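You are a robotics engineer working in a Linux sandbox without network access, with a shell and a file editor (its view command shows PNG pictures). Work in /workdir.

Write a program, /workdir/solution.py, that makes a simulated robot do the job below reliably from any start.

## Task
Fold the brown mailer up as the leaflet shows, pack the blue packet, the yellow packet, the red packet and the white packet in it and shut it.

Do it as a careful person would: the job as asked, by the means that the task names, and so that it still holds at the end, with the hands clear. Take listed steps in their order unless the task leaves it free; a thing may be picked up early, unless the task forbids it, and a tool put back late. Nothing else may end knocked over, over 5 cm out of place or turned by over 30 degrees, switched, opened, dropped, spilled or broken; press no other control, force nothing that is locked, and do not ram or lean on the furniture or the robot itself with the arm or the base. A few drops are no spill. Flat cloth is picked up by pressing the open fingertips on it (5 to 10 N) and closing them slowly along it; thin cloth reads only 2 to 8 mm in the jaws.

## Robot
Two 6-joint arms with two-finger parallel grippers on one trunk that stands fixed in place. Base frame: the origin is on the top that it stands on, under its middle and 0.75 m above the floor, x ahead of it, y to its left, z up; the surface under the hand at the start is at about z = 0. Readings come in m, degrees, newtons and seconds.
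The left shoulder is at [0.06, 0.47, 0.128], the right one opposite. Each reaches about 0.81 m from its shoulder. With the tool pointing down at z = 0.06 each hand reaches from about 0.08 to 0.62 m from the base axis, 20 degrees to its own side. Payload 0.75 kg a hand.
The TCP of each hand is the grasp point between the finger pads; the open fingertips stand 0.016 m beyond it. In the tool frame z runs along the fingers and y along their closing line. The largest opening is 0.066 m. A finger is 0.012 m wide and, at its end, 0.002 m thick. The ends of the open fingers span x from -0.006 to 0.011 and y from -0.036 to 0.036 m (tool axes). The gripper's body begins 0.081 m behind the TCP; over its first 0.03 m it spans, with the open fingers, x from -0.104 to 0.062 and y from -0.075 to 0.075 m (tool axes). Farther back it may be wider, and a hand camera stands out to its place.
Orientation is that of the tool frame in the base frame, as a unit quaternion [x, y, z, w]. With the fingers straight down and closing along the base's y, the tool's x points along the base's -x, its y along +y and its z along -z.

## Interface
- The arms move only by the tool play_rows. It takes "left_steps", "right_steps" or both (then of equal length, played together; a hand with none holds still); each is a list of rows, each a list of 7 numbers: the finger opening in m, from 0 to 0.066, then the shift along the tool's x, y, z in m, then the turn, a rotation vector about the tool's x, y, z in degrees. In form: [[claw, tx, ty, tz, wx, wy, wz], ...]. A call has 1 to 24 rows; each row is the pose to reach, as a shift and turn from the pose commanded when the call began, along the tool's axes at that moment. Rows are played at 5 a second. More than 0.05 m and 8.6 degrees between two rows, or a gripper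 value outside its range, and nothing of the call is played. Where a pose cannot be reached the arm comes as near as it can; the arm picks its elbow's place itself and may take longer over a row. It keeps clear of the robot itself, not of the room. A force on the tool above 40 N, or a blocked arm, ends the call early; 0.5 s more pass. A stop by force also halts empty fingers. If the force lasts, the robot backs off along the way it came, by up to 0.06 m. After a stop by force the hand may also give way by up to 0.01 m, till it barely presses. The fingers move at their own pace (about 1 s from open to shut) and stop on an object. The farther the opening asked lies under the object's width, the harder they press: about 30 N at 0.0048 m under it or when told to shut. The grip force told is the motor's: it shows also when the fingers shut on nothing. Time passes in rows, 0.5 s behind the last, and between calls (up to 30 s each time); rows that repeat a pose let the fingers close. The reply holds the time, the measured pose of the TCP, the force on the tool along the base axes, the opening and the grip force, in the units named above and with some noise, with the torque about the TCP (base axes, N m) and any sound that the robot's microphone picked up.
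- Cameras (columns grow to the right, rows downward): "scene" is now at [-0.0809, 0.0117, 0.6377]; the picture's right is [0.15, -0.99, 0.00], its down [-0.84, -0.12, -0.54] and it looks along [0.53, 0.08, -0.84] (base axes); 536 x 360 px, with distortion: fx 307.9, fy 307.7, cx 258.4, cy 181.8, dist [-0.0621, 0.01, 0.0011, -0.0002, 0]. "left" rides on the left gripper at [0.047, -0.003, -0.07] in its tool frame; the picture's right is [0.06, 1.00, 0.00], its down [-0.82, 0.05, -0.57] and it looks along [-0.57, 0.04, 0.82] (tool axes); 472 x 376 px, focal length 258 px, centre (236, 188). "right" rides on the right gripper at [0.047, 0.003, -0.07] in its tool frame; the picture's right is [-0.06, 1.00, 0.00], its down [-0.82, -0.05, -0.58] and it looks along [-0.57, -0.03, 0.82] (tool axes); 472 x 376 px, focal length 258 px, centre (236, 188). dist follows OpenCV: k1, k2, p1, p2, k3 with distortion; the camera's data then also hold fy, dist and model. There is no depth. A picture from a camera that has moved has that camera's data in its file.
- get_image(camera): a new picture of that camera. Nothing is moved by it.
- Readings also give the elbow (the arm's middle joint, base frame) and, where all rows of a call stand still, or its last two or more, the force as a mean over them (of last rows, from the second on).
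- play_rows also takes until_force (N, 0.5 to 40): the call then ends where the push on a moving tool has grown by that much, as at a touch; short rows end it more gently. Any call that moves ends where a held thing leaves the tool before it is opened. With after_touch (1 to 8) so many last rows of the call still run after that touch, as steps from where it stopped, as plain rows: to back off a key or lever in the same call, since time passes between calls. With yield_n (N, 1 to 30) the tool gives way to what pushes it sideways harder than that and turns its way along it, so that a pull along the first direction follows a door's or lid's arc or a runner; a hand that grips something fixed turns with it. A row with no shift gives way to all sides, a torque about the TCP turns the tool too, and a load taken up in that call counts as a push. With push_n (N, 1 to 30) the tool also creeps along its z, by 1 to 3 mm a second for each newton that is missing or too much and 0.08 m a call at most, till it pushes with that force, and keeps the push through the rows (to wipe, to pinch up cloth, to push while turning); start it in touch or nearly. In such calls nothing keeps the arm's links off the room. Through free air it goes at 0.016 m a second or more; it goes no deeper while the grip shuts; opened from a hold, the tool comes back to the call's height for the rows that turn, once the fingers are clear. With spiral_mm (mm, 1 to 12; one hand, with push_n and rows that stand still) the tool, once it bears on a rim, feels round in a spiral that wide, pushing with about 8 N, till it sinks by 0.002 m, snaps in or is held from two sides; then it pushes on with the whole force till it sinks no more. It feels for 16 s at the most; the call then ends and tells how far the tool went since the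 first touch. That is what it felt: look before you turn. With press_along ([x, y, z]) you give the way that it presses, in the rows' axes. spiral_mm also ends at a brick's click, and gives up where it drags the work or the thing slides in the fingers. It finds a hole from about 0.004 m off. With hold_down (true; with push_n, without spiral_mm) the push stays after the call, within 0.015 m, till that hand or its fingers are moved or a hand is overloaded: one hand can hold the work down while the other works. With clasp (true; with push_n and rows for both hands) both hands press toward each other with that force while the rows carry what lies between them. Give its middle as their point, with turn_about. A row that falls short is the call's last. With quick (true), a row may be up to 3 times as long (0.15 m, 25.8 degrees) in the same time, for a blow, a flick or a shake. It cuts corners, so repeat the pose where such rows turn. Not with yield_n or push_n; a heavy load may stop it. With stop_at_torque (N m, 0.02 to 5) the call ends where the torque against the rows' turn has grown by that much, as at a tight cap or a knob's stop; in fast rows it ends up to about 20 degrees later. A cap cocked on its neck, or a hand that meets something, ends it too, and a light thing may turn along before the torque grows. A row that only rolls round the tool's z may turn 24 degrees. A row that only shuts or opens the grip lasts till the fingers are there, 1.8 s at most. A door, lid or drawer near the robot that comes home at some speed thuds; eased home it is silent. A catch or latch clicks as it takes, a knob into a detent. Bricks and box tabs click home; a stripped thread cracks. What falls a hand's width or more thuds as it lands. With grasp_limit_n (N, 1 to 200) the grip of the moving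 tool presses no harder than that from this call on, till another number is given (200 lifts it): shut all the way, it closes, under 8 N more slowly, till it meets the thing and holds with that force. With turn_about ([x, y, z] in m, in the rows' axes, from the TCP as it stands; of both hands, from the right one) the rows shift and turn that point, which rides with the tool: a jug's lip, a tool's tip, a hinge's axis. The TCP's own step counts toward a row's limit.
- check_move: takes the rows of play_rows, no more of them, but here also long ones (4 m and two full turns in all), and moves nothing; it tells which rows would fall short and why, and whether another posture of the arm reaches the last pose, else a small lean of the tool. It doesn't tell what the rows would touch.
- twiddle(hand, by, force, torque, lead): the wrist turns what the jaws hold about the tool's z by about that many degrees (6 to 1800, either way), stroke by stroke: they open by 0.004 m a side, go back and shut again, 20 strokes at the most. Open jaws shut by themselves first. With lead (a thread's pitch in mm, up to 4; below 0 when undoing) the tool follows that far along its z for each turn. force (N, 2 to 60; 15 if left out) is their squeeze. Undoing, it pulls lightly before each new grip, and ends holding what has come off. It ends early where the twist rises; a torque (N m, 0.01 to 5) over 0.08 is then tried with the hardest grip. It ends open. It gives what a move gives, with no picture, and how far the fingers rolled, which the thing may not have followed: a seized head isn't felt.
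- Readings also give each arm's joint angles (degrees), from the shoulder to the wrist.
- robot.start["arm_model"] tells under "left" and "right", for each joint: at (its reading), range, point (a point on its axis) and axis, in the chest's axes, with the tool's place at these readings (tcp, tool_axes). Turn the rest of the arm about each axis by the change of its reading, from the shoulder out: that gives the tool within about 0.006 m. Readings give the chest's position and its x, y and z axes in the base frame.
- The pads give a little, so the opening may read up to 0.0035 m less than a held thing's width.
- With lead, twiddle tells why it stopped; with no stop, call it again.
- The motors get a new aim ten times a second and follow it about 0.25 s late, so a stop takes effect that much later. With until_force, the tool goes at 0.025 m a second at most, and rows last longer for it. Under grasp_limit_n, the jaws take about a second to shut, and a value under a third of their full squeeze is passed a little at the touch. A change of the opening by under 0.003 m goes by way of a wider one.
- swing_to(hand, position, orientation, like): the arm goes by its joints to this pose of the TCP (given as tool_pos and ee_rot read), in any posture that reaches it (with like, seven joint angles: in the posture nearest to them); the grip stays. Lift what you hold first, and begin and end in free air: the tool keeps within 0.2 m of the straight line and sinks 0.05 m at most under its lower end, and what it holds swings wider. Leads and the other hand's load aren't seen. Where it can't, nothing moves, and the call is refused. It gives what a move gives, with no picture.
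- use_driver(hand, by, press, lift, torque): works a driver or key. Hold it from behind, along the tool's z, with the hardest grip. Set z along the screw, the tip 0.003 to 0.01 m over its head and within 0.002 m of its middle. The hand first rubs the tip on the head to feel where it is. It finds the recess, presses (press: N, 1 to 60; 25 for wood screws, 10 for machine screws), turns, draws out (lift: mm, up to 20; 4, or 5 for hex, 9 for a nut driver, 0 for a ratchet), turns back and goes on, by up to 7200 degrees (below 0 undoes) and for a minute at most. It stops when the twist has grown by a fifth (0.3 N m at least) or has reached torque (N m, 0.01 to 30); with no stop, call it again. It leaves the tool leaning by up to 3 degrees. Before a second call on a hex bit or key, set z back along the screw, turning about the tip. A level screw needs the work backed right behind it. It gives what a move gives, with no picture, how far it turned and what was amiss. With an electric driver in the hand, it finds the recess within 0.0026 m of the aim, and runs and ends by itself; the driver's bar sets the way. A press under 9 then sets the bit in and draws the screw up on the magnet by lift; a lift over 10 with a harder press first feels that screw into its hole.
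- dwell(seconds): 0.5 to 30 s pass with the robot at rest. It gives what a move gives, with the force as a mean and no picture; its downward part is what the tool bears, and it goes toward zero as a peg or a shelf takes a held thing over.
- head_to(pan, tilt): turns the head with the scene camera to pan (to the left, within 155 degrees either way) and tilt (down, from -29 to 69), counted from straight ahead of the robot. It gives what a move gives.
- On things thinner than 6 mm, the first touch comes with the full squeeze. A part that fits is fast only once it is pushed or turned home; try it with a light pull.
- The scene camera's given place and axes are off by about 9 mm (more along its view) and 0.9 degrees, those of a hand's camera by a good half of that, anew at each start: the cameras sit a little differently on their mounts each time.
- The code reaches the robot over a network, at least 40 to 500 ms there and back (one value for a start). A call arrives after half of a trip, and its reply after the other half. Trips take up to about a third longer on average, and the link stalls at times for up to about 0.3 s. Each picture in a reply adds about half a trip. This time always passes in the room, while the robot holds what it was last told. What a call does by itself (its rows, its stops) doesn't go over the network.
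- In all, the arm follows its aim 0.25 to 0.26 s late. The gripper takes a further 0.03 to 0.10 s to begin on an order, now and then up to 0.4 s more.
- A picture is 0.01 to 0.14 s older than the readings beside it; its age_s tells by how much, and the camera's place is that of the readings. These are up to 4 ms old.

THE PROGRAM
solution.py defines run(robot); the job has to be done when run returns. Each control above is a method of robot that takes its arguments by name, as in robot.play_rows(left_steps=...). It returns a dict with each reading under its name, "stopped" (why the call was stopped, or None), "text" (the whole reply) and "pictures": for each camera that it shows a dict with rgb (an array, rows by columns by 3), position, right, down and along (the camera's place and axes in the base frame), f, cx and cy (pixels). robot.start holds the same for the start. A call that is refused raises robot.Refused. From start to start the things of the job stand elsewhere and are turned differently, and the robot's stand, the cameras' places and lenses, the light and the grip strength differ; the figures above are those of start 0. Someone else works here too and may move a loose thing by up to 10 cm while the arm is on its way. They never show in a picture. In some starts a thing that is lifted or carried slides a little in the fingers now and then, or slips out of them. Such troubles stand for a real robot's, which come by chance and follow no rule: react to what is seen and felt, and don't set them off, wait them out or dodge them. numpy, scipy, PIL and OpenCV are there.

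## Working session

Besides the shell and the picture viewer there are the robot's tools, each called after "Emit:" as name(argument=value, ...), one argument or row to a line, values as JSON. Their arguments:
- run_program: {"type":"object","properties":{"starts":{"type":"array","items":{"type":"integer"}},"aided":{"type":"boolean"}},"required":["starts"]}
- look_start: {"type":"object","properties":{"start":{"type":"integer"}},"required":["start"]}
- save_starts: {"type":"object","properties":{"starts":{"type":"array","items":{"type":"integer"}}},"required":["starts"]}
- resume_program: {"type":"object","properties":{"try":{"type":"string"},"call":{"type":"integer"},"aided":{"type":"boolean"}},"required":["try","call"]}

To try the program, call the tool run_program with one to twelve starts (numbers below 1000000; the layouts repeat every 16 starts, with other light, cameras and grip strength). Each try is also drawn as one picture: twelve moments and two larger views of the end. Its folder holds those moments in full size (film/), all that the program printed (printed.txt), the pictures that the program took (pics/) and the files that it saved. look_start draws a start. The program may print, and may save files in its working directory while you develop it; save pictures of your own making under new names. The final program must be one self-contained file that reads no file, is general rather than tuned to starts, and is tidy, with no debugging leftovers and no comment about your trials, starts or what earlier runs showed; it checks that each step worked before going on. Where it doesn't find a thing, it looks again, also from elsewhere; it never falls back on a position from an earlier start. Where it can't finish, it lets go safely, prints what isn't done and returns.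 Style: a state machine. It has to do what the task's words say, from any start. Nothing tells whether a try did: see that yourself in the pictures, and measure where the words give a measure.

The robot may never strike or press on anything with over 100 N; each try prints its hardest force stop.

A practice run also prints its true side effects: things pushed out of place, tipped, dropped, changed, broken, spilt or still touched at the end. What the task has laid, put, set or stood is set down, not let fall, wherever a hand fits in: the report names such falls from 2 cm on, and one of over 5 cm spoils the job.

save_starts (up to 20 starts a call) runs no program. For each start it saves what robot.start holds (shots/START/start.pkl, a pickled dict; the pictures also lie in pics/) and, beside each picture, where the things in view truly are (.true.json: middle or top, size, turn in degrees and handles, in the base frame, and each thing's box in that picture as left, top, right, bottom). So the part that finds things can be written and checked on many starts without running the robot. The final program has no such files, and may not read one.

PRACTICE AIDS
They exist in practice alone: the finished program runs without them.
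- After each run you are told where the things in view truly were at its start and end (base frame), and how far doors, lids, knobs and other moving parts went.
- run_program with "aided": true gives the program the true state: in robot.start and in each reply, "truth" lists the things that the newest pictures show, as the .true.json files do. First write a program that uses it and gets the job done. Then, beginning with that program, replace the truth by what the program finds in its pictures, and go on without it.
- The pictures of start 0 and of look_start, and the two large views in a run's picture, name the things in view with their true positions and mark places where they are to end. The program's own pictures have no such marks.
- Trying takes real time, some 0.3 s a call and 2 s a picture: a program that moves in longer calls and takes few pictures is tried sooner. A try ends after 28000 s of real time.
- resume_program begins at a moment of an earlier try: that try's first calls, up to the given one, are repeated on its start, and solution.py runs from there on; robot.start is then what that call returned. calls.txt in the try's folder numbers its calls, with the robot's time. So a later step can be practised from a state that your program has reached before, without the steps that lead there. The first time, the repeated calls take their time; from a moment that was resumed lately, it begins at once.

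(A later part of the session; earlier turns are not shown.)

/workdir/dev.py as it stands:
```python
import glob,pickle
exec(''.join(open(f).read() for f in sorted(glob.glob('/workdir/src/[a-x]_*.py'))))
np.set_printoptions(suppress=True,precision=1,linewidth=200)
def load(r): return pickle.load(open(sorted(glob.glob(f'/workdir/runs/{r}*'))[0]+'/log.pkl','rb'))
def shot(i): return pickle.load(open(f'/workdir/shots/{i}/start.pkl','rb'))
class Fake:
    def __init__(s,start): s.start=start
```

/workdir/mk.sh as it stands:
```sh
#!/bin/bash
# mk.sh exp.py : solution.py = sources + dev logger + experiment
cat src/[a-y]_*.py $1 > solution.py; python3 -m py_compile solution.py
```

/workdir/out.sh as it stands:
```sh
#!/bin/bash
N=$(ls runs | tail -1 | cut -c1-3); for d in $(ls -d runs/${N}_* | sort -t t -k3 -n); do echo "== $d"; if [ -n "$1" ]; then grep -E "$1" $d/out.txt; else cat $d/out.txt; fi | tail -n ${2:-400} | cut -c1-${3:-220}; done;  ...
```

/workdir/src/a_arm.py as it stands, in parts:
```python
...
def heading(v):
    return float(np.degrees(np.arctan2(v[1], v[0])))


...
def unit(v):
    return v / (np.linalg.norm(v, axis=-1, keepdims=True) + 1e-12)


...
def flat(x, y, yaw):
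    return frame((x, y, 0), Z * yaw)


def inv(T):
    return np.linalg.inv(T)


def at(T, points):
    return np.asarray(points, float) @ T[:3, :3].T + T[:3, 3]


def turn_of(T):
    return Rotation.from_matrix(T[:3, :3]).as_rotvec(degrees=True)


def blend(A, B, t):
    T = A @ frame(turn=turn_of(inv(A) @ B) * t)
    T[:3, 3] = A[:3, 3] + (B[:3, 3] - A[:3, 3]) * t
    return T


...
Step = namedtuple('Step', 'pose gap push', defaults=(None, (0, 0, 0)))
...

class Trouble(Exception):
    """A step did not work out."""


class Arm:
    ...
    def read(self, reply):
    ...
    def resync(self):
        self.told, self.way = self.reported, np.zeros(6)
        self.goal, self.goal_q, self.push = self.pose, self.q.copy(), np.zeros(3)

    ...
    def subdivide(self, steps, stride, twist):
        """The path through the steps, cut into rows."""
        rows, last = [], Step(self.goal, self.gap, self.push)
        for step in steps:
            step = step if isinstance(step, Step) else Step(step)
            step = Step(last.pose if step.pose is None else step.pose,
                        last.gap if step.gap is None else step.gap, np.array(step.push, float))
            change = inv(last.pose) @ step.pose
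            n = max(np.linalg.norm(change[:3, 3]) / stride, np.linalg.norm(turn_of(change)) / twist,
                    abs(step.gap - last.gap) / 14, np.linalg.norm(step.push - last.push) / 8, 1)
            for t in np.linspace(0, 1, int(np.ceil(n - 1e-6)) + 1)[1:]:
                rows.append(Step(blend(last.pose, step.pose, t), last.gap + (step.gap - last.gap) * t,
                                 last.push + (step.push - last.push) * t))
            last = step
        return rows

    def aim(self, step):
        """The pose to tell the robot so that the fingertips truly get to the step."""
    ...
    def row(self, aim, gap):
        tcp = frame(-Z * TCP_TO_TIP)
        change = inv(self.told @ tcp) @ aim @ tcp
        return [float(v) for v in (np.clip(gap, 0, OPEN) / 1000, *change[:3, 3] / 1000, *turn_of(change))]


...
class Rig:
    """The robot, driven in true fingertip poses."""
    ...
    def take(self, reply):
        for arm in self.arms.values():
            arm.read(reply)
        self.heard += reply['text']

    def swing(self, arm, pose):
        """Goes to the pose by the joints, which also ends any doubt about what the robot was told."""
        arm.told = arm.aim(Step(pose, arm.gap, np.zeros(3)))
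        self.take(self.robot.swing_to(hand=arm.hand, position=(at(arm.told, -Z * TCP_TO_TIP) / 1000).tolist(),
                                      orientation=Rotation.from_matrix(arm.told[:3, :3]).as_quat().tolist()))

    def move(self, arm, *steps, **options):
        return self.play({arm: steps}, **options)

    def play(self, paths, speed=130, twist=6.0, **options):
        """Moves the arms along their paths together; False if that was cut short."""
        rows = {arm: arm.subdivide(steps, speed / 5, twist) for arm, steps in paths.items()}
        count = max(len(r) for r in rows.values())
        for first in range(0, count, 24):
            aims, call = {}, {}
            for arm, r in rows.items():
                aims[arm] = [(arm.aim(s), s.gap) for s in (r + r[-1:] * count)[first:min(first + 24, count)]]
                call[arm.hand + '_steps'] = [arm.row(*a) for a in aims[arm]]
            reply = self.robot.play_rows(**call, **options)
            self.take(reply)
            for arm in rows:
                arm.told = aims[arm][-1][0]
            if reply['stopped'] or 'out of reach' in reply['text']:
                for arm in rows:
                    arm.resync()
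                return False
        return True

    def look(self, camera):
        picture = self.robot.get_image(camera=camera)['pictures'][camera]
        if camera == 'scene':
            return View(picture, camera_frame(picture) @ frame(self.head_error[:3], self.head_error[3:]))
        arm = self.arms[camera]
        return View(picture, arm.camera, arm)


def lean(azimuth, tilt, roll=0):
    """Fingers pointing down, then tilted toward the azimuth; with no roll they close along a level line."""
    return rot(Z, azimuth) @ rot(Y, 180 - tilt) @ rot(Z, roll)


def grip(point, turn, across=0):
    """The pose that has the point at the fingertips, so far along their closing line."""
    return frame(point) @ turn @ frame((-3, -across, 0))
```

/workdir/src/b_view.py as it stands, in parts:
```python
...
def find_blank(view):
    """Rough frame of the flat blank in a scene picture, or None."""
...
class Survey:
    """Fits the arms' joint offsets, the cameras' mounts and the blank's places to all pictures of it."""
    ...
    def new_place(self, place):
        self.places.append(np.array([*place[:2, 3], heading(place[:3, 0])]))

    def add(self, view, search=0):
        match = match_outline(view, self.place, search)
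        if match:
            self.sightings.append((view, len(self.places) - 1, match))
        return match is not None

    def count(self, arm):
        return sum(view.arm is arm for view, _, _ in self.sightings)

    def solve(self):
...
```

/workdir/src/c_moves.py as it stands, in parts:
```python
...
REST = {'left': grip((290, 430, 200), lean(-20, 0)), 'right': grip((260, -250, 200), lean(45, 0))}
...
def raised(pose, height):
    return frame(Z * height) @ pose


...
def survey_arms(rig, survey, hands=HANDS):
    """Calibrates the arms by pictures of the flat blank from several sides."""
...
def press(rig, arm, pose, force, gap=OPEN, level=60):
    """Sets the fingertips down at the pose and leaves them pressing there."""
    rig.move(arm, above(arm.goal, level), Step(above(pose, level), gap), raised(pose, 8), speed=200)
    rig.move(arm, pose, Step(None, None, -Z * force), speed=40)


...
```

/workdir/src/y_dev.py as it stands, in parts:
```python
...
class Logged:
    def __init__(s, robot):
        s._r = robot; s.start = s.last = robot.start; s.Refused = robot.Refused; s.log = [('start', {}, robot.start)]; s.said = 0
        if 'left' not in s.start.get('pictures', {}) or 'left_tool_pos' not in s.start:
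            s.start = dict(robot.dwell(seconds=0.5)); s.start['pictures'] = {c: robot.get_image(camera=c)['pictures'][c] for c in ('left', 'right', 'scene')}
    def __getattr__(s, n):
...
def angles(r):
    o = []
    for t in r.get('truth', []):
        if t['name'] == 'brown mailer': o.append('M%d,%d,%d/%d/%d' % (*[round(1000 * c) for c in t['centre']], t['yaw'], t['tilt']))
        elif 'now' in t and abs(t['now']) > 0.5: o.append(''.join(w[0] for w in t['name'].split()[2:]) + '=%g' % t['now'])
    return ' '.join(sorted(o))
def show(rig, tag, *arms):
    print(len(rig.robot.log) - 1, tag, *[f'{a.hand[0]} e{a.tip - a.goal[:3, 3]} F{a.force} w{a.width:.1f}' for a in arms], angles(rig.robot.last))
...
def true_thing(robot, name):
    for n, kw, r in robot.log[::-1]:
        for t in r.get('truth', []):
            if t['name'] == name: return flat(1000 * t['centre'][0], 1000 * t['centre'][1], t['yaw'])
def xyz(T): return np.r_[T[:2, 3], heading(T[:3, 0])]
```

Emit:
run_program(
  starts=[2,9,12],
  aided=true,
)

```text
start 2: the program ran to its end; ended at 119 s after 66 calls; force stops 2, the hardest at 50 N; side effects: none; picture: runs/015_start2/film.png
truly, at the start (base frame, m): brown mailer middle [0.096, 0.29, 0.002], turned -88.0 degrees; blue packet middle [0.376, 0.109, 0.008], turned 13.0 degrees; brown mailer inside top [0.1, 0.29, 0.003], turned -88.0 degrees; yellow packet middle [0.233, 0.055, 0.008], turned -90.0 degrees; red packet middle [0.502, 0.428, 0.008], turned 22.0 degrees; white packet middle [0.304, -0.028, 0.008], turned -69.0 degrees; leaflet middle [0.494, -0.56, 0.133], turned -90.0 degrees; large grey hook middle [0.301, -0.376, 0.005], turned -10.0 degrees; brown mailer left lid wing middle [0.288, 0.417, 0.002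], turned to 0.0 degrees (shut 90.0, open 0.0); brown mailer left back ear middle [0.188, 0.428, 0.002], turned to 0.0 degrees (shut 90.0, open 0.0); brown mailer lid middle [0.29, 0.296, 0.002], turned to -0.0 degrees (shut 90.0, open 0.0); brown mailer tuck flap middle [0.383, 0.299, 0.002], turned to -0.0 degrees (shut 90.0, open 0.0); brown mailer back wall middle [0.194, 0.293, 0.002], turned to -0.0 degrees (shut 90.0, open 0.0); white neck cover middle [0.275, -0.26, 0.007], turned -78.0 degrees; teal dryer arm middle [0.475, 0.548, 0.008], turned -173.0 degrees; brown mailer left outer wall middle [0.092, 0.43, 0.002], turned to 0.0 degrees (shut 90.0, open 0.0)
truly, at the end (base frame, m): brown mailer middle [0.099, 0.288, 0.002], turned -88.0 degrees; blue packet middle [0.376, 0.109, 0.008], turned 13.0 degrees; brown mailer inside top [0.103, 0.289, 0.003], turned -88.0 degrees; yellow packet middle [0.233, 0.055, 0.008], turned -90.0 degrees; red packet middle [0.502, 0.428, 0.008], turned 22.0 degrees; white packet middle [0.304, -0.028, 0.008], turned -69.0 degrees; white neck cover middle [0.275, -0.26, 0.007], turned -78.0 degrees; wide steel spring middle [0.2, -0.235, 0.01], turned -70.0 degrees; brown mailer left lid wing middle [0.291, 0.415, 0.002], turned to 0.1 degrees (shut 90.0, open 0.0); black grip pad middle [0.195, -0.305, 0.004], turned -105.0 degrees; large grey hook middle [0.301, -0.376, 0.005], turned -10.0 degrees; brown mailer left back ear middle [0.191, 0.426, 0.002], turned to 0.0 degrees (shut 90.0, open 0.0); brown mailer lid middle [0.293, 0.295, 0.002], turned to 0.0 degrees (shut 90.0, open 0.0); white hanger lever middle [0.094, -0.216, 0.004], turned -85.0 degrees; brown mailer tuck flap middle [0.386, 0.298, 0.002],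 turned to 0.0 degrees (shut 90.0, open 0.0); brown mailer back wall middle [0.197, 0.292, 0.002], turned to 0.0 degrees (shut 90.0, open 0.0)
truly, parts that move: brown mailer left lid wing turns from 90 (shut) to 0 (open) degrees: 0 at the start, 0 to 0.1 on the way, 0.1 at the end; brown mailer left back ear turns from 90 (shut) to 0 (open) degrees: 0 at the start, 0 to 0 on the way, 0 at the end; brown mailer lid turns from 90 (shut) to 0 (open) degrees: -0 at the start, -0 to -0 on the way, 0 at the end; brown mailer tuck flap turns from 90 (shut) to 0 (open) degrees: -0 at the start, -0 to -0 on the way, 0 at the end; brown mailer back wall turns from 90 (shut) to 0 (open) degrees: -0 at the start, -0 to -0 on the way, 0 at the end; brown mailer left outer wall turns from 90 (shut) to 0 (open) degrees: 0 at the start, 0 to 0.4 on the way, 0.4 at the end; brown mailer right lid wing turns from 90 (shut) to 0 (open) degrees: 0 at the start, 0 to 0.1 on the way, 0.1 at the end; brown mailer right back ear turns from 90 (shut) to 0 (open) degrees: 0 at the start, 0 to 0.1 on the way, 0.1 at the end

start 9: the program ran to its end; ended at 14 s after 11 calls; force stops 0; side effects: none; picture: runs/015_start9/film.png
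truly, at the start (base frame, m): brown mailer middle [0.066, 0.284, 0.002], turned -93.0 degrees; blue packet middle [0.497, 0.398, 0.008], turned 20.0 degrees; brown mailer inside top [0.07, 0.284, 0.003], turned -93.0 degrees; yellow packet middle [0.121, -0.051, 0.008], turned 117.0 degrees; red packet middle [0.456, 0.298, 0.008], turned -72.0 degrees; white packet middle [0.365, 0.043, 0.008], turned -46.0 degrees; leaflet middle [0.494, -0.56, 0.133], turned -90.0 degrees; large grey hook middle [0.301, -0.376, 0.005], turned -10.0 degrees; brown mailer left lid wing middle [0.269, 0.393, 0.002], turned to 0.0 degrees (shut 90.0, open 0.0); brown mailer tuck flap middle [0.352, 0.267, 0.002], turned to -0.0 degrees (shut 90.0, open 0.0); brown mailer lid middle [0.26, 0.273, 0.002], turned to -0.0 degrees (shut 90.0, open 0.0); white neck cover middle [0.275, -0.26, 0.007], turned -78.0 degrees; brown mailer left back ear middle [0.17, 0.413, 0.002], turned to 0.0 degrees (shut 90.0, open 0.0); teal dryer arm middle [0.475, 0.548, 0.008], turned -173.0 degrees; black grip pad middle [0.195, -0.305, 0.004], turned -105.0 degrees; white hanger frame middle [0.157, -0.56, 0.01], turned -90.0 degrees
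truly, at the end (base frame, m): brown mailer middle [0.066, 0.284, 0.002], turned -93.0 degrees; blue packet middle [0.497, 0.398, 0.008], turned 20.0 degrees; brown mailer inside top [0.07, 0.284, 0.003], turned -93.0 degrees; yellow packet middle [0.121, -0.051, 0.008], turned 117.0 degrees; red packet middle [0.456, 0.298, 0.008], turned -72.0 degrees; white packet middle [0.365, 0.043, 0.008], turned -46.0 degrees; brown mailer tuck flap middle [0.352, 0.267, 0.002], turned to -0.0 degrees (shut 90.0, open 0.0); brown mailer lid middle [0.26, 0.273, 0.002], turned to -0.0 degrees (shut 90.0, open 0.0); brown mailer right lid wing middle [0.254, 0.152, 0.002], turned to 0.0 degrees (shut 90.0, open 0.0); white neck cover middle [0.275, -0.26, 0.007], turned -78.0 degrees; wide steel spring middle [0.2, -0.235, 0.01], turned -70.0 degrees; black grip pad middle [0.195, -0.305, 0.004], turned -105.0 degrees; brown mailer left lid wing middle [0.269, 0.393, 0.002], turned to 0.0 degrees (shut 90.0, open 0.0); brown mailer back wall middle [0.164, 0.278, 0.002], turned to -0.0 degrees (shut 90.0, open 0.0); large grey hook middle [0.301, -0.376, 0.005], turned -10.0 degrees; brown mailer right back ear middle [0.154, 0.144, 0.002], turned to 0.0 degrees (shut 90.0, open 0.0)
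truly, parts that move: brown mailer left lid wing turns from 90 (shut) to 0 (open) degrees: 0 at the start, 0 to 0 on the way, 0 at the end; brown mailer tuck flap turns from 90 (shut) to 0 (open) degrees: -0 at the start, -0 to -0 on the way, -0 at the end; brown mailer lid turns from 90 (shut) to 0 (open) degrees: -0 at the start, -0 to -0 on the way, -0 at the end; brown mailer left back ear turns from 90 (shut) to 0 (open) degrees: 0 at the start, 0 to 0 on the way, 0 at the end; brown mailer back wall turns from 90 (shut) to 0 (open) degrees: -0 at the start, -0 to -0 on the way, -0 at the end; brown mailer right lid wing turns from 90 (shut) to 0 (open) degrees: 0 at the start, 0 to 0 on the way, 0 at the end; brown mailer right back ear turns from 90 (shut) to 0 (open) degrees: 0 at the start, 0 to 0 on the way, 0 at the end

start 12: the program ran to its end; ended at 14 s after 11 calls; force stops 0; side effects: none; picture: runs/015_start12/film.png
truly, at the start (base frame, m): brown mailer middle [0.095, 0.289, 0.002], turned -89.0 degrees; blue packet middle [0.264, -0.009, 0.008], turned 107.0 degrees; brown mailer inside top [0.099, 0.289, 0.003], turned -89.0 degrees; yellow packet middle [0.076, -0.089, 0.008], turned 78.0 degrees; red packet middle [0.592, 0.239, 0.008], turned 103.0 degrees; white packet middle [0.323, 0.087, 0.008], turned 14.0 degrees; brown mailer left lid wing middle [0.288, 0.415, 0.002], turned to 0.0 degrees (shut 90.0, open 0.0); brown mailer tuck flap middle [0.382, 0.297, 0.002], turned to -0.0 degrees (shut 90.0, open 0.0); brown mailer right lid wing middle [0.294, 0.174, 0.002], turned to 0.0 degrees (shut 90.0, open 0.0); brown mailer right back ear middle [0.195, 0.157, 0.002], turned to 0.0 degrees (shut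 90.0, open 0.0); brown mailer lid middle [0.29, 0.294, 0.002], turned to -0.0 degrees (shut 90.0, open 0.0); leaflet middle [0.533, -0.094, 0.133], turned -87.0 degrees; brown mailer right inner wall middle [0.1, 0.08, 0.002], turned to 0.0 degrees (shut 90.0, open 0.0); teal dryer arm middle [0.475, 0.548, 0.008], turned -173.0 degrees; brown mailer right wall top middle [0.1, 0.115, 0.002], turned to 0.0 degrees (shut 90.0, open 0.0); brown mailer left back ear middle [0.188, 0.427, 0.002], turned to 0.0 degrees (shut 90.0, open 0.0)
truly, at the end (base frame, m): brown mailer middle [0.095, 0.289, 0.002], turned -89.0 degrees; blue packet middle [0.264, -0.009, 0.008], turned 107.0 degrees; brown mailer inside top [0.099, 0.289, 0.003], turned -89.0 degrees; yellow packet middle [0.076, -0.089, 0.008], turned 78.0 degrees; red packet middle [0.592, 0.239, 0.008], turned 103.0 degrees; white packet middle [0.323, 0.087, 0.008], turned 14.0 degrees; brown mailer right lid wing middle [0.294, 0.174, 0.002], turned to 0.0 degrees (shut 90.0, open 0.0); brown mailer lid middle [0.29, 0.294, 0.002], turned to -0.0 degrees (shut 90.0, open 0.0); brown mailer tuck flap middle [0.382, 0.297, 0.002], turned to -0.0 degrees (shut 90.0, open 0.0); white neck cover middle [0.275, -0.26, 0.007], turned -78.0 degrees; wide steel spring middle [0.2, -0.235, 0.01], turned -70.0 degrees; brown mailer back wall middle [0.193, 0.292, 0.002], turned to -0.0 degrees (shut 90.0, open 0.0); brown mailer right back ear middle [0.195, 0.157, 0.002], turned to 0.0 degrees (shut 90.0, open 0.0); black grip pad middle [0.195, -0.305, 0.004], turned -105.0 degrees; large grey hook middle [0.301, -0.376, 0.005], turned -10.0 degrees; brown mailer left lid wing middle [0.288, 0.415, 0.002], turned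 to 0.0 degrees (shut 90.0, open 0.0)
truly, parts that move: brown mailer left lid wing turns from 90 (shut) to 0 (open) degrees: 0 at the start, 0 to 0 on the way, 0 at the end; brown mailer tuck flap turns from 90 (shut) to 0 (open) degrees: -0 at the start, -0 to -0 on the way, -0 at the end; brown mailer right lid wing turns from 90 (shut) to 0 (open) degrees: 0 at the start, 0 to 0 on the way, 0 at the end; brown mailer right back ear turns from 90 (shut) to 0 (open) degrees: 0 at the start, 0 to 0 on the way, 0 at the end; brown mailer lid turns from 90 (shut) to 0 (open) degrees: -0 at the start, -0 to -0 on the way, -0 at the end; brown mailer right inner wall turns from 90 (shut) to 0 (open) degrees: 0 at the start, 0 to 0 on the way, 0 at the end; brown mailer right wall top turns from 90 (shut) to 0 (open) degrees: 0 at the start, 0 to 0 on the way, 0 at the end; brown mailer left back ear turns from 90 (shut) to 0 (open) degrees: 0 at the start, 0 to 0 on the way, 0 at the end
```

```bash
cd /workdir; ./out.sh
```

```text
== runs/015_start2
0.36527326168706836 5 5 [array([103. , 291.4, -88.2])] M96,290,2/-88/0
[ 0.9  0.4 -0.4 -2.2 -1.5  2.9] [ 0.2  0.1 -0.4 -0.  -2.1  1.5]
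STOP 31 stopped in row 4 (left hand): the force on the tool passed its limit at 50 N (the readings are from after the stop); the commanded pose is now the measured one
33 dragged l e[ 0.  -2.6  1.6] F[-0.6 -0.7 -6.5] w65.9 M96,290,2/-88/0
[103.1 291.3 -88.2] M96,290,2/-88/0
STOP 38 stopped in row 4 (left hand): the force on the tool passed its limit at 41 N (the readings are from after the stop); the commanded pose is now the measured one
40 dragged l e[-3.5  0.6  2.7] F[ 0.4 -1.2 -5.4] w65.9 M99,288,2/-88/0
[105.7 290.  -88.1] M99,288,2/-88/0
0.3273009251649897 10 10 [array([102.1, 290.7, -88.2]), array([102.4, 290.7, -88.2]), array([105.1, 289.3, -88.1])] M99,288,2/-88/0
[ 0.8  0.3 -0.6 -2.3 -1.2  2.8] [ 0.2 -0.  -0.2 -0.1 -2.1  1.6]
== runs/015_start9
Traceback (most recent call last):
  File "solution.py", line 583, in run
    try: main(L)
         ~~~~^^^
  File "solution.py", line 599, in main
    print(survey_arms(rig, S), S.count(L), S.count(R), S.places, angles(robot.last)); print(L.offsets, R.offsets)
          ~~~~~~~~~~~^^^^^^^^
  File "solution.py", line 530, in survey_arms
    rig.move(arm, grip(point, lean(*turn)), speed=220, twist=8)
    ~~~~~~~~^^^^^^^^^^^^^^^^^^^^^^^^^^^^^^^^^^^^^^^^^^^^^^^^^^^
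  File "solution.py", line 244, in move
    return self.play({arm: steps}, **options)
           ~~~~~~~~~^^^^^^^^^^^^^^^^^^^^^^^^^
  File "solution.py", line 255, in play
    reply = self.robot.play_rows(**call, **options)
  File "solution.py", line 561, in f
    r = getattr(s._r, n)(**kw); s.log.append((n, kw, r)); s.last = r
Refused: row 1 steps farther than a row can; nothing moved

== runs/015_start12
Traceback (most recent call last):
  File "solution.py", line 583, in run
    try: main(L)
         ~~~~^^^
  File "solution.py", line 599, in main
    print(survey_arms(rig, S), S.count(L), S.count(R), S.places, angles(robot.last)); print(L.offsets, R.offsets)
          ~~~~~~~~~~~^^^^^^^^
  File "solution.py", line 530, in survey_arms
    rig.move(arm, grip(point, lean(*turn)), speed=220, twist=8)
    ~~~~~~~~^^^^^^^^^^^^^^^^^^^^^^^^^^^^^^^^^^^^^^^^^^^^^^^^^^^
  File "solution.py", line 244, in move
    return self.play({arm: steps}, **options)
           ~~~~~~~~~^^^^^^^^^^^^^^^^^^^^^^^^^
  File "solution.py", line 255, in play
    reply = self.robot.play_rows(**call, **options)
  File "solution.py", line 561, in f
    r = getattr(s._r, n)(**kw); s.log.append((n, kw, r)); s.last = r
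Refused: row 1 steps farther than a row can; nothing moved

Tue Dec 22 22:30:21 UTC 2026
```

```bash
cd /workdir; python3 - <<'E'
exec(open('/workdir/dev.py').read())
L=load('015_start2')
for i in list(range(28,34))+list(range(36,41)):
    n,kw,r=L[i]
    if 'left_tool_pos' in r: print(i,len(kw.get('left_steps',[])),np.array(r['left_tool_pos'])*1000,r['left_force'],r['left_joint angles'],r['left_grip_width'],(r['stopped'] or '')[:20])
print(np.array(L[31][1]['left_steps'][:5])*[1e3,1e3,1e3,1e3,1,1,1]); print(L[31][2]['text'][:700])
E
```

```text
28 0 [291.  438.1 218.2] [-1.5, 0.0, -0.9] [9.7, -23.0, 0.0, 114.8, -2.2, 89.4, -8.4] 0.0659 
29 12 [123.2 298.1  26.5] [0.5, -0.9, 4.9] [71.6, -16.6, 0.0, 150.1, -2.1, 48.1, 5.5] 0.0659 
30 2 [122.5 297.7  18.1] [-0.8, -1.3, 16.9] [71.9, -14.8, 0.0, 150.8, -2.3, 45.9, 6.1] 0.0657 
31 16 [125.8 293.2  18.6] [1.4, -5.0, 2.0] [70.3, -12.7, 0.0, 148.7, -0.9, 47.4, 11.0] 0.0659 stopped in row 4 (le
32 1 [126.  292.2  18.4] [1.8, -4.5, -0.6] [70.5, -12.8, 0.0, 148.8, -1.0, 47.1, 11.0] 0.0659 
33 2 [126.8 290.1  59.6] [-0.6, -0.7, -6.5] [70.5, -20.2, 0.0, 144.9, -1.0, 57.4, 10.5] 0.0659 
36 12 [124.3 294.8  29.3] [0.8, -0.3, 3.8] [72.0, -17.2, 0.0, 149.8, -2.6, 48.2, 5.4] 0.0659 
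37 3 [123.2 298.   17.9] [0.9, -2.9, 10.5] [72.0, -15.0, 0.0, 150.9, -2.7, 45.7, 5.4] 0.0659 
38 16 [131.4 290.9  18.3] [-7.6, 6.9, 9.9] [69.1, -12.3, 0.0, 148.3, -1.0, 46.8, 10.5] 0.0651 stopped in row 4 (le
39 1 [128.2 291.2  19.3] [2.4, -5.0, -6.2] [70.1, -12.8, 0.0, 148.6, -1.2, 47.0, 10.2] 0.0659 
40 2 [125.7 292.1  61.7] [0.4, -1.2, -5.4] [71.3, -20.9, 0.0, 145.1, -1.8, 57.9, 10.2] 0.0659 
[[ 66.  -10.8   4.9  -3.    0.1  -0.7  -2.4]
 [ 66.  -15.9   9.2  -3.1   0.1  -0.7  -4.4]
 [ 66.  -21.   13.5  -3.1   0.2  -0.7  -6.5]
 [ 66.  -26.   17.8  -3.2   0.2  -0.6  -8.6]
 [ 66.  -30.9  22.   -3.2   0.2  -0.5 -10.7]]
time_s: 57.9
left_tool_pos: [0.1258, 0.2932, 0.0186]
left_ee_rot: [0.499, 0.866, 0.023, -0.019]
left_force: [1.4, -5.0, 2.0]
left_wrist_torque: [0.1, -0.05, 0.13]
left_grip_width: 0.0659
left_grip_force: 0.1
left_joint angles: [70.3, -12.7, 0.0, 148.7, -0.9, 47.4, 11.0]
left_elbow: [0.0569, 0.4772, 0.4339]
right_tool_pos: [0.2562, -0.2533, 0.2133]
right_ee_rot: [-0.392, 0.92, -0.009, -0.019]
right_force: [2.7, 3.4, 3.6]
right_wrist_torque: [-0.18, 0.28, -0.03]
right_grip_width: 0.0659
right_grip_force: 0.0
right_joint angles: [47.9, -10.9, 0.0, 105.0, -0.1, 88.4, 1.6]
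right_elbow: [0.0609, -0.469, 0.4338]
left joints allow a turn about the tool's z of: [180.0, -160.0]
chest position: [0.0, -
```

```bash
cd /workdir; python3 - <<'E'
s=open('src/a_arm.py').read()
a=s.index("    def play(self"); b=s.index("    def look(self")
s=s[:a]+'''    def play(self, paths, speed=130, twist=6.0, **options):
        """Moves the arms along their paths together; False if that was cut short."""
        steps = [arm.subdivide(path, speed / 5, twist) for arm, path in paths.items()]
        rows, last = [], [arm.told for arm in paths]
        for k in range(max(map(len, steps))):
            now = [path[min(k, len(path) - 1)] for path in steps]
            aims = [arm.aim(step) for arm, step in zip(paths, now)]
            parts = max(rows_between(a, b, 46, 8.4) for a, b in zip(last, aims))
            rows += [[(blend(a, b, (i + 1) / parts), step.gap) for a, b, step in zip(last, aims, now)] for i in range(parts)]
            last = aims
        for first in range(0, len(rows), 24):
            call = dict(zip(paths, zip(*rows[first:first + 24])))
            reply = self.robot.play_rows(**{arm.hand + '_steps': [arm.row(*r) for r in call[arm]] for arm in paths}, **options)
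            self.take(reply)
            cut = reply['stopped'] or 'out of reach' in reply['text']
            for arm in paths:
                arm.told = call[arm][-1][0]
                if cut:
                    arm.resync()
            if cut:
                return False
        return True

'''+s[b:]
a=s.index("            change = inv(last.pose) @ step.pose"); b=s.index("                rows.append(Step(blend")
s=s[:a]+'''            n = max(rows_between(last.pose, step.pose, stride, twist),
                    abs(step.gap - last.gap) / 14, np.linalg.norm(step.push - last.push) / 8)
            for t in np.linspace(0, 1, int(np.ceil(n)) + 1)[1:]:
'''+s[b:]
s=s.replace('''class Trouble(''','''def rows_between(A, B, stride, twist):
    change = inv(A) @ B
    return int(max(np.linalg.norm(change[:3, 3]) / stride, np.linalg.norm(turn_of(change)) / twist)) + 1


class Trouble(''')
open('src/a_arm.py','w').write(s)
s=open('src/y_dev.py').read()
s+='''def save_state(rig, name, **more):
    d = {h: {k: v for k, v in a.__dict__.items()} for h, a in rig.arms.items()}
    pickle.dump((d, rig.head_error, more), open(name + '.st', 'wb')); print('STATE', name, 'call', len(rig.robot.log) - 1 + rig.robot.extra)
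def load_state(rig, path):
    d, rig.head_error, more = pickle.load(open('/workdir/runs/' + path + '.st', 'rb'))
    for h, a in rig.arms.items(): a.__dict__.update(d[h])
    return more
'''
s=s.replace("s.said = 0\n","s.said = s.extra = 0\n").replace("s.start = dict(robot.dwell","s.extra = 4; s.start = dict(robot.dwell")
open('src/y_dev.py','w').write(s)
E
head -3 runs/014*/calls.txt; tail -2 runs/014*/calls.txt
cat > ex/e4.py <<'E'
def main(robot):
    rig = Rig(robot); L, R = rig.left, rig.right; S = Survey(rig)
    for a in (L, R): rig.swing(a, REST[a.hand])
    robot.head_to(pan=25, tilt=60)
    v = rig.look('scene'); S.new_place(find_blank(v)); S.add(v); S.solve()
    print(survey_arms(rig, S, ['left']), S.count(L), S.count(R), S.places, angles(robot.last)); print(L.offsets, R.offsets)
    for tilt, force, d, opt in [(25, 6, (30, 0, 0), {}), (25, 6, (0, 0, 12), {}), (25, 12, (30, 0, 12), {}), (0, 6, (20, 0, -10), {}), (0, 3, (0, 20, 10), dict(push_n=5)), (25, 10, (-40, 0, -10), {})]:
        B = true_thing(robot, 'brown mailer'); goal = flat(*(xyz(B) + d))
        hold = grip((0, 220, 3), lean(-90, tilt, 180))
        press(rig, L, B @ hold, force); F = [L.force]
        for t in (.33, .67, 1):
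            rig.move(L, Step(blend(B, goal, t) @ hold, None, -Z * force), speed=40, twist=3, **opt); F.append(L.force)
        print(tilt, force, xyz(goal), angles(robot.last), *F)
        rig.move(L, raised(L.pose, 40)); rig.swing(L, L.pose)
E
./mk.sh ex/e4.py
```

```text
1 0.8 s swing_to
2 1.7 s swing_to
3 6.1 s play_rows
49 152.3 s play_rows
50 155.3 s play_rows
```

Emit:
run_program(
  starts=[12],
  aided=true,
)

```text
start 12: the program ran to its end; ended at 82 s after 59 calls; force stops 0; side effects: none; picture: runs/016_start12/film.png
truly, at the start (base frame, m): brown mailer middle [0.095, 0.289, 0.002], turned -89.0 degrees; blue packet middle [0.264, -0.009, 0.008], turned 107.0 degrees; brown mailer inside top [0.099, 0.289, 0.003], turned -89.0 degrees; yellow packet middle [0.076, -0.089, 0.008], turned 78.0 degrees; red packet middle [0.592, 0.239, 0.008], turned 103.0 degrees; white packet middle [0.323, 0.087, 0.008], turned 14.0 degrees; brown mailer left lid wing middle [0.288, 0.415, 0.002], turned to 0.0 degrees (shut 90.0, open 0.0); brown mailer tuck flap middle [0.382, 0.297, 0.002], turned to -0.0 degrees (shut 90.0, open 0.0); brown mailer right lid wing middle [0.294, 0.174, 0.002], turned to 0.0 degrees (shut 90.0, open 0.0); brown mailer right back ear middle [0.195, 0.157, 0.002], turned to 0.0 degrees (shut 90.0, open 0.0); brown mailer lid middle [0.29, 0.294, 0.002], turned to -0.0 degrees (shut 90.0, open 0.0); leaflet middle [0.533, -0.094, 0.133], turned -87.0 degrees; brown mailer right inner wall middle [0.1, 0.08, 0.002], turned to 0.0 degrees (shut 90.0, open 0.0); teal dryer arm middle [0.475, 0.548, 0.008], turned -173.0 degrees; brown mailer right wall top middle [0.1, 0.115, 0.002], turned to 0.0 degrees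 (shut 90.0, open 0.0); brown mailer left back ear middle [0.188, 0.427, 0.002], turned to 0.0 degrees (shut 90.0, open 0.0)
truly, at the end (base frame, m): brown mailer middle [0.105, 0.284, 0.002], turned -88.0 degrees; blue packet middle [0.264, -0.009, 0.008], turned 107.0 degrees; brown mailer inside top [0.109, 0.284, 0.003], turned -88.0 degrees; yellow packet middle [0.076, -0.089, 0.008], turned 78.0 degrees; red packet middle [0.592, 0.239, 0.008], turned 103.0 degrees; white packet middle [0.323, 0.087, 0.008], turned 14.0 degrees; brown mailer lid middle [0.299, 0.289, 0.002], turned to 0.0 degrees (shut 90.0, open 0.0); brown mailer tuck flap middle [0.392, 0.291, 0.002], turned to 0.3 degrees (shut 90.0, open 0.0); brown mailer right lid wing middle [0.304, 0.168, 0.002], turned to 0.6 degrees (shut 90.0, open 0.0); brown mailer back wall middle [0.203, 0.286, 0.002], turned to -0.0 degrees (shut 90.0, open 0.0); brown mailer right back ear middle [0.205, 0.151, 0.002], turned to 0.2 degrees (shut 90.0, open 0.0); brown mailer left lid wing middle [0.297, 0.409, 0.002], turned to 0.5 degrees (shut 90.0, open 0.0); brown mailer left back ear middle [0.198, 0.421, 0.002], turned to 0.2 degrees (shut 90.0, open 0.0); white neck cover middle [0.275, -0.26, 0.007], turned -78.0 degrees; wide steel spring middle [0.2, -0.235, 0.01], turned -70.0 degrees; black grip pad middle [0.195, -0.305, 0.004], turned -105.0 degrees
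truly, parts that move: brown mailer left lid wing turns from 90 (shut) to 0 (open) degrees: 0 at the start, 0 to 0.5 on the way, 0.5 at the end; brown mailer tuck flap turns from 90 (shut) to 0 (open) degrees: -0 at the start, -0 to 0.3 on the way, 0.3 at the end; brown mailer right lid wing turns from 90 (shut) to 0 (open) degrees: 0 at the start, 0 to 0.6 on the way, 0.6 at the end; brown mailer right back ear turns from 90 (shut) to 0 (open) degrees: 0 at the start, 0 to 0.2 on the way, 0.2 at the end; brown mailer lid turns from 90 (shut) to 0 (open) degrees: -0 at the start, -0 to -0 on the way, 0 at the end; brown mailer right inner wall turns from 90 (shut) to 0 (open) degrees: 0 at the start, 0 to 0 on the way, 0 at the end; brown mailer right wall top turns from 90 (shut) to 0 (open) degrees: 0 at the start, 0 to 0 on the way, 0 at the end; brown mailer left back ear turns from 90 (shut) to 0 (open) degrees: 0 at the start, 0 to 0.2 on the way, 0.2 at the end
```

```bash
cd /workdir; ./out.sh
```

```text
== runs/016_start12
0.30297437922170567 5 0 [array([ 90.4, 291.3, -88.2])] M95,289,2/-89/0
[ 0.3  0.2 -0.1  0.6  1.8 -0.3] [0. 0. 0. 0. 0. 0.]
25 6 [125. 289. -89.] M97,289,2/-89/0 [ 0.   1.3 19. ] [-18.2   6.5  17.2] [-19.3   7.1  18.7] [-16.8   4.8  15. ]
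25 6 [ 97. 289. -77.] M96,292,2/-88/0 [ 2.5  0.2 17.8] [ 9.5 -8.4  5.5] [10.5 -8.4  5.4] [ 9.7 -7.6  5.5]
25 12 [126. 292. -76.] M99,295,2/-88/0 [-5.2  2.3 26.4] [  2.3 -10.4  15.8] [  1.6 -10.2  13.4] [-1.1 -8.5 10.1]
0 6 [119. 295. -98.] M111,280,2/-89/0 [-2.   1.4 13.2] [-13.4  14.   18.3] [-12.8  14.1  17.9] [-11.9  15.5  16.8]
0 3 [111. 299. -79.] M110,286,2/-88/0 rlw=0.6 [ 0.7 -0.5 12.5] [ 7.8 -9.8  4.6] [  7.8 -13.2  10.8] [  7.6 -11.4   9.5]
25 10 [ 70. 286. -98.] M105,284,2/-88/0 rlw=0.6 [ 3.9 -0.5 25.9] [13.2  1.1  7.9] [7.  0.8 5.9] [11.3 -0.3  8.2]
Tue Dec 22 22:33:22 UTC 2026
```

```bash
cd /workdir; cat > ex/e4.py <<'E'
def main(robot):
    rig = Rig(robot); L, R = rig.left, rig.right; S = Survey(rig)
    for a in (L, R): rig.swing(a, REST[a.hand])
    robot.head_to(pan=25, tilt=60)
    v = rig.look('scene'); S.new_place(find_blank(v)); S.add(v); S.solve()
    print(survey_arms(rig, S, ['left']), S.count(L), S.count(R), S.places, angles(robot.last)); print(L.offsets, R.offsets)
    B = S.place; G = lean(heading(B[:3, 0]), 8, -90); P = lambda x, z: grip(at(B, (x, 211, z)), G, 33)
    rig.move(L, P(-160, 60), P(-160, 8), P(-160, -1.5))
    for x in (-150, -142, -134): rig.move(L, P(x, 0.3), speed=20); show(rig, 'edge', L)
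    rig.move(L, raised(L.pose, 40))
    for tilt, roll, gap, force, d in [(0, 0, 66, 4, (0, 25, 0)), (0, 0, 66, 10, (0, -25, 0)), (25, 0, 66, 6, (0, 25, 0)), (0, 0, 0, 4, (0, -25, 0)), (20, 90, 66, 4, (0, 25, 0)), (45, 90, 66, 4, (0, 25, 0))]:
        B = true_thing(robot, 'brown mailer'); goal = flat(*(xyz(B) + d))
        hold = grip((0, 180, 3), lean(0, tilt, -roll), 33 * (roll != 0))
        press(rig, L, B @ hold, force, gap); F = [L.force]; p = L.tip
        for t in (.5, 1):
            rig.move(L, Step(blend(B, goal, t) @ hold, None, -Z * force + force * unit(np.array(d))), speed=40, twist=3); F.append(L.force)
        print(tilt, roll, gap, force, 'tip', L.tip - p, 'card', at(true_thing(robot, 'brown mailer'), (0, 180, 0)) - at(B, (0, 180, 0)), angles(robot.last), *F)
        rig.move(L, raised(L.pose, 40))
E
./mk.sh ex/e4.py
```

```text
(no output)
```

Emit:
run_program(
  starts=[12,13],
  aided=true,
)

```text
start 12: the program ran to its end; ended at 80 s after 52 calls; force stops 0; side effects: none; picture: runs/017_start12/film.png
truly, at the start (base frame, m): brown mailer middle [0.095, 0.289, 0.002], turned -89.0 degrees; blue packet middle [0.264, -0.009, 0.008], turned 107.0 degrees; brown mailer inside top [0.099, 0.289, 0.003], turned -89.0 degrees; yellow packet middle [0.076, -0.089, 0.008], turned 78.0 degrees; red packet middle [0.592, 0.239, 0.008], turned 103.0 degrees; white packet middle [0.323, 0.087, 0.008], turned 14.0 degrees; brown mailer left lid wing middle [0.288, 0.415, 0.002], turned to 0.0 degrees (shut 90.0, open 0.0); brown mailer tuck flap middle [0.382, 0.297, 0.002], turned to -0.0 degrees (shut 90.0, open 0.0); brown mailer right lid wing middle [0.294, 0.174, 0.002], turned to 0.0 degrees (shut 90.0, open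 0.0); brown mailer right back ear middle [0.195, 0.157, 0.002], turned to 0.0 degrees (shut 90.0, open 0.0); brown mailer lid middle [0.29, 0.294, 0.002], turned to -0.0 degrees (shut 90.0, open 0.0); leaflet middle [0.533, -0.094, 0.133], turned -87.0 degrees; brown mailer right inner wall middle [0.1, 0.08, 0.002], turned to 0.0 degrees (shut 90.0, open 0.0); teal dryer arm middle [0.475, 0.548, 0.008], turned -173.0 degrees; brown mailer right wall top middle [0.1, 0.115, 0.002], turned to 0.0 degrees (shut 90.0, open 0.0); brown mailer left back ear middle [0.188, 0.427, 0.002], turned to 0.0 degrees (shut 90.0, open 0.0)
truly, at the end (base frame, m): brown mailer middle [0.095, 0.284, 0.002], turned -90.0 degrees; blue packet middle [0.264, -0.009, 0.008], turned 107.0 degrees; brown mailer inside top [0.099, 0.284, 0.003], turned -90.0 degrees; yellow packet middle [0.076, -0.089, 0.008], turned 78.0 degrees; red packet middle [0.592, 0.239, 0.008], turned 103.0 degrees; white packet middle [0.323, 0.087, 0.008], turned 14.0 degrees; brown mailer lid middle [0.29, 0.283, 0.002], turned to 0.0 degrees (shut 90.0, open 0.0); brown mailer back wall middle [0.193, 0.284, 0.002], turned to -0.0 degrees (shut 90.0, open 0.0); brown mailer tuck flap middle [0.382, 0.283, 0.002], turned to 0.3 degrees (shut 90.0, open 0.0); brown mailer left lid wing middle [0.291, 0.404, 0.002], turned to 0.3 degrees (shut 90.0, open 0.0); brown mailer right lid wing middle [0.291, 0.163, 0.002], turned to 0.3 degrees (shut 90.0, open 0.0); brown mailer left back ear middle [0.192, 0.418, 0.002], turned to 0.3 degrees (shut 90.0, open 0.0); brown mailer right back ear middle [0.191, 0.149, 0.002], turned to 0.1 degrees (shut 90.0, open 0.0); white neck cover middle [0.275, -0.26, 0.007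], turned -78.0 degrees; wide steel spring middle [0.2, -0.235, 0.01], turned -70.0 degrees; black grip pad middle [0.195, -0.305, 0.004], turned -105.0 degrees
truly, parts that move: brown mailer left lid wing turns from 90 (shut) to 0 (open) degrees: 0 at the start, 0 to 0.3 on the way, 0.3 at the end; brown mailer tuck flap turns from 90 (shut) to 0 (open) degrees: -0 at the start, -0 to 0.3 on the way, 0.3 at the end; brown mailer right lid wing turns from 90 (shut) to 0 (open) degrees: 0 at the start, 0 to 0.3 on the way, 0.3 at the end; brown mailer right back ear turns from 90 (shut) to 0 (open) degrees: 0 at the start, 0 to 0.1 on the way, 0.1 at the end; brown mailer lid turns from 90 (shut) to 0 (open) degrees: -0 at the start, -0 to 0.1 on the way, 0 at the end; brown mailer right inner wall turns from 90 (shut) to 0 (open) degrees: 0 at the start, 0 to 0 on the way, 0 at the end; brown mailer right wall top turns from 90 (shut) to 0 (open) degrees: 0 at the start, 0 to 0 on the way, 0 at the end; brown mailer left back ear turns from 90 (shut) to 0 (open) degrees: 0 at the start, 0 to 0.3 on the way, 0.3 at the end

start 13: the program ran to its end; ended at 87 s after 52 calls; force stops 0; side effects: none; picture: runs/017_start13/film.png
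truly, at the start (base frame, m): brown mailer middle [0.215, 0.248, 0.002], turned -67.0 degrees; blue packet middle [0.568, 0.38, 0.008], turned -21.0 degrees; brown mailer inside top [0.218, 0.25, 0.003], turned -67.0 degrees; yellow packet middle [0.104, -0.054, 0.008], turned -47.0 degrees; red packet middle [0.304, -0.067, 0.008], turned 98.0 degrees; white packet middle [0.545, 0.187, 0.008], turned 44.0 degrees; leaflet middle [0.494, -0.56, 0.133], turned -90.0 degrees; brown mailer left lid wing middle [0.347, 0.437, 0.002], turned to 0.0 degrees (shut 90.0, open 0.0); large grey hook middle [0.301, -0.376, 0.005], turned -10.0 degrees; brown mailer lid middle [0.393, 0.325, 0.002], turned to 0.0 degrees (shut 90.0, open 0.0); brown mailer tuck flap middle [0.478, 0.362, 0.002], turned to -0.0 degrees (shut 90.0, open 0.0); brown mailer left back ear middle [0.25, 0.41, 0.002], turned to 0.0 degrees (shut 90.0, open 0.0); teal dryer arm middle [0.475, 0.548, 0.008], turned -173.0 degrees; brown mailer back wall middle [0.305, 0.287, 0.002], turned to -0.0 degrees (shut 90.0, open 0.0); white neck cover middle [0.275, -0.26, 0.007], turned -78.0 degrees; brown mailer right lid wing middle [0.443, 0.215, 0.002], turned to 0.0 degrees (shut 90.0, open 0.0)
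truly, at the end (base frame, m): brown mailer middle [0.218, 0.239, 0.002], turned -67.0 degrees; blue packet middle [0.568, 0.38, 0.008], turned -21.0 degrees; brown mailer inside top [0.221, 0.24, 0.003], turned -67.0 degrees; yellow packet middle [0.104, -0.054, 0.008], turned -47.0 degrees; red packet middle [0.304, -0.067, 0.008], turned 98.0 degrees; white packet middle [0.545, 0.187, 0.008], turned 44.0 degrees; brown mailer lid middle [0.397, 0.313, 0.002], turned to 0.0 degrees (shut 90.0, open 0.0); brown mailer tuck flap middle [0.483, 0.349, 0.002], turned to 0.8 degrees (shut 90.0, open 0.0); brown mailer back wall middle [0.308, 0.277, 0.002], turned to -0.0 degrees (shut 90.0, open 0.0); brown mailer left lid wing middle [0.353, 0.425, 0.002], turned to 0.4 degrees (shut 90.0, open 0.0); brown mailer right lid wing middle [0.445, 0.203, 0.002], turned to 0.8 degrees (shut 90.0, open 0.0); brown mailer left back ear middle [0.255, 0.401, 0.002], turned to 0.2 degrees (shut 90.0, open 0.0); brown mailer right back ear middle [0.359, 0.151, 0.002], turned to 0.4 degrees (shut 90.0, open 0.0); white neck cover middle [0.275, -0.26, 0.007], turned -78.0 degrees; wide steel spring middle [0.2, -0.235, 0.01], turned -70.0 degrees; black grip pad middle [0.195, -0.305, 0.004], turned -105.0 degrees
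truly, parts that move: brown mailer left lid wing turns from 90 (shut) to 0 (open) degrees: 0 at the start, 0 to 0.4 on the way, 0.4 at the end; brown mailer lid turns from 90 (shut) to 0 (open) degrees: 0 at the start, 0 to 0.1 on the way, 0 at the end; brown mailer tuck flap turns from 90 (shut) to 0 (open) degrees: -0 at the start, -0 to 0.8 on the way, 0.8 at the end; brown mailer left back ear turns from 90 (shut) to 0 (open) degrees: 0 at the start, 0 to 0.2 on the way, 0.2 at the end; brown mailer back wall turns from 90 (shut) to 0 (open) degrees: -0 at the start, -0.1 to -0 on the way, -0 at the end; brown mailer right lid wing turns from 90 (shut) to 0 (open) degrees: 0 at the start, 0 to 0.8 on the way, 0.8 at the end; brown mailer left outer wall turns from 90 (shut) to 0 (open) degrees: 0 at the start, 0 to 0.1 on the way, 0 at the end; brown mailer left wall top turns from 90 (shut) to 0 (open) degrees: 0 at the start, 0 to 0 on the way, -0 at the end
```

```bash
cd /workdir; ./out.sh
```

```text
== runs/017_start12
0.26626842345545704 5 0 [array([ 88.6, 290.5, -88.1])] M95,289,2/-89/0
[ 0.   0.1  0.1  0.6  1.7 -0.8] [0. 0. 0. 0. 0. 0.]
19 edge l e[-0.4  0.5  0.8] F[-5.3  1.6  0.9] w66.0 M95,289,2/-89/0
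20 edge l e[ 0.7  4.5 -0.2] F[-9.5  5.6  5.9] w66.0 M95,288,2/-89/0
21 edge l e[ 0.4  5.  -0.3] F[-8.7  5.9  8. ] w66.0 M93,284,2/-90/0
0 0 66 4 tip [-0.  25.7  0.6] card [0. 5. 0.] M93,288,2/-90/0 [ 1.9 -0.7 18.4] [ 4.6 -9.4  1.5] [ 6.5 -8.6  2.1]
0 0 66 10 tip [  0.7 -24.6  -0. ] card [ 1. -7.  0.] M94,282,2/-90/0 [ 1.1 -1.6 18.6] [-2.8  9.   5.8] [-1.9 12.8 13.8]
25 0 66 6 tip [ 0.6 22.5  0.6] card [0. 3. 0.] M94,284,2/-90/0 [-1.8  7.  26.2] [ 6.5 -9.6  6.6] [ 4.5 -9.9  7. ]
0 0 0 4 tip [  0.9 -25.1   0.1] card [ 1.  -8.1  0. ] M95,280,2/-91/0 [ 1.4 -2.  15.7] [-5.   8.3  6. ] [-6.8 10.8  5.6]
20 90 66 4 tip [-0.3 24.4  0.7] card [0. 2. 0.] M95,282,2/-91/0 [-2.2  1.  10.4] [ 6.5 -7.5  1.8] [ 6.1 -6.9  1.1]
45 90 66 4 tip [-0.7 25.6  0.5] card [0.  5.1 0. ] M95,284,2/-90/0 [-2.3  1.4 12.9] [ 5.7 -6.4  0.7] [ 6.9 -5.4  0.7]
== runs/017_start13
0.30335687746574297 6 0 [array([214.8, 246.4, -67. ])] M215,248,2/-67/0
[ 0.1 -0.6  0.5 -1.3 -1.   5.3] [0. 0. 0. 0. 0. 0.]
19 edge l e[-1.8  8.1  0.6] F[-13.    4.8   9. ] w66.1 M215,248,2/-67/0
20 edge l e[-2.8 11.5  0.1] F[-17.    7.4  13.7] w66.1 M215,248,2/-67/0
21 edge l e[-3.6 15.2  0.2] F[-16.4   9.4  12.2] w66.1 M215,247,2/-67/0
0 0 66 4 tip [ 0.8 27.3  0.2] card [0.8 8.9 0. ] M216,248,2/-67/0 [ 0.3 -0.3 18.6] [ 8.5 -8.   2.4] [ 8.2 -7.1  2.2]
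0 0 66 10 tip [  0.1 -23.4  -0.2] card [  0.2 -15.9   0. ] M215,236,2/-68/0 rlw=0.8 tf=0.8 [ 5.7 -1.6 22.4] [-7.5 17.8 17.7] [-8.7 18.8 20.2]
25 0 66 6 tip [ 0.9 24.6  0.5] card [1. 4. 0.] M216,239,2/-68/0 rlw=0.8 tf=0.8 [-7.8  5.2 27.3] [ 5.5 -7.6  6.5] [ 5.8 -8.7  5.2]
0 0 0 4 tip [  4.6 -21.9   0.4] card [ 1. -5.  0.] M217,235,2/-68/0 rlw=0.8 tf=0.8 [-1.4  0.6 17.1] [-9.2 11.9 12. ] [-9.5 11.7 11.3]
20 90 66 4 tip [-0.4 26.   0.4] card [1. 2. 0.] M218,237,2/-68/0 rlw=0.8 tf=0.8 [-2.1  1.9 19. ] [ 7.7 -6.3  2.1] [ 9.  -6.3  0.2]
45 90 66 4 tip [ 1.5 22.   0.7] card [1. 2. 0.] M218,239,2/-68/0 rlw=0.8 tf=0.8 [-9.5  5.4 22.1] [ 2.3 -5.3  2.5] [ 7.4 -5.4  0.7]
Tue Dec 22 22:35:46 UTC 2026
```

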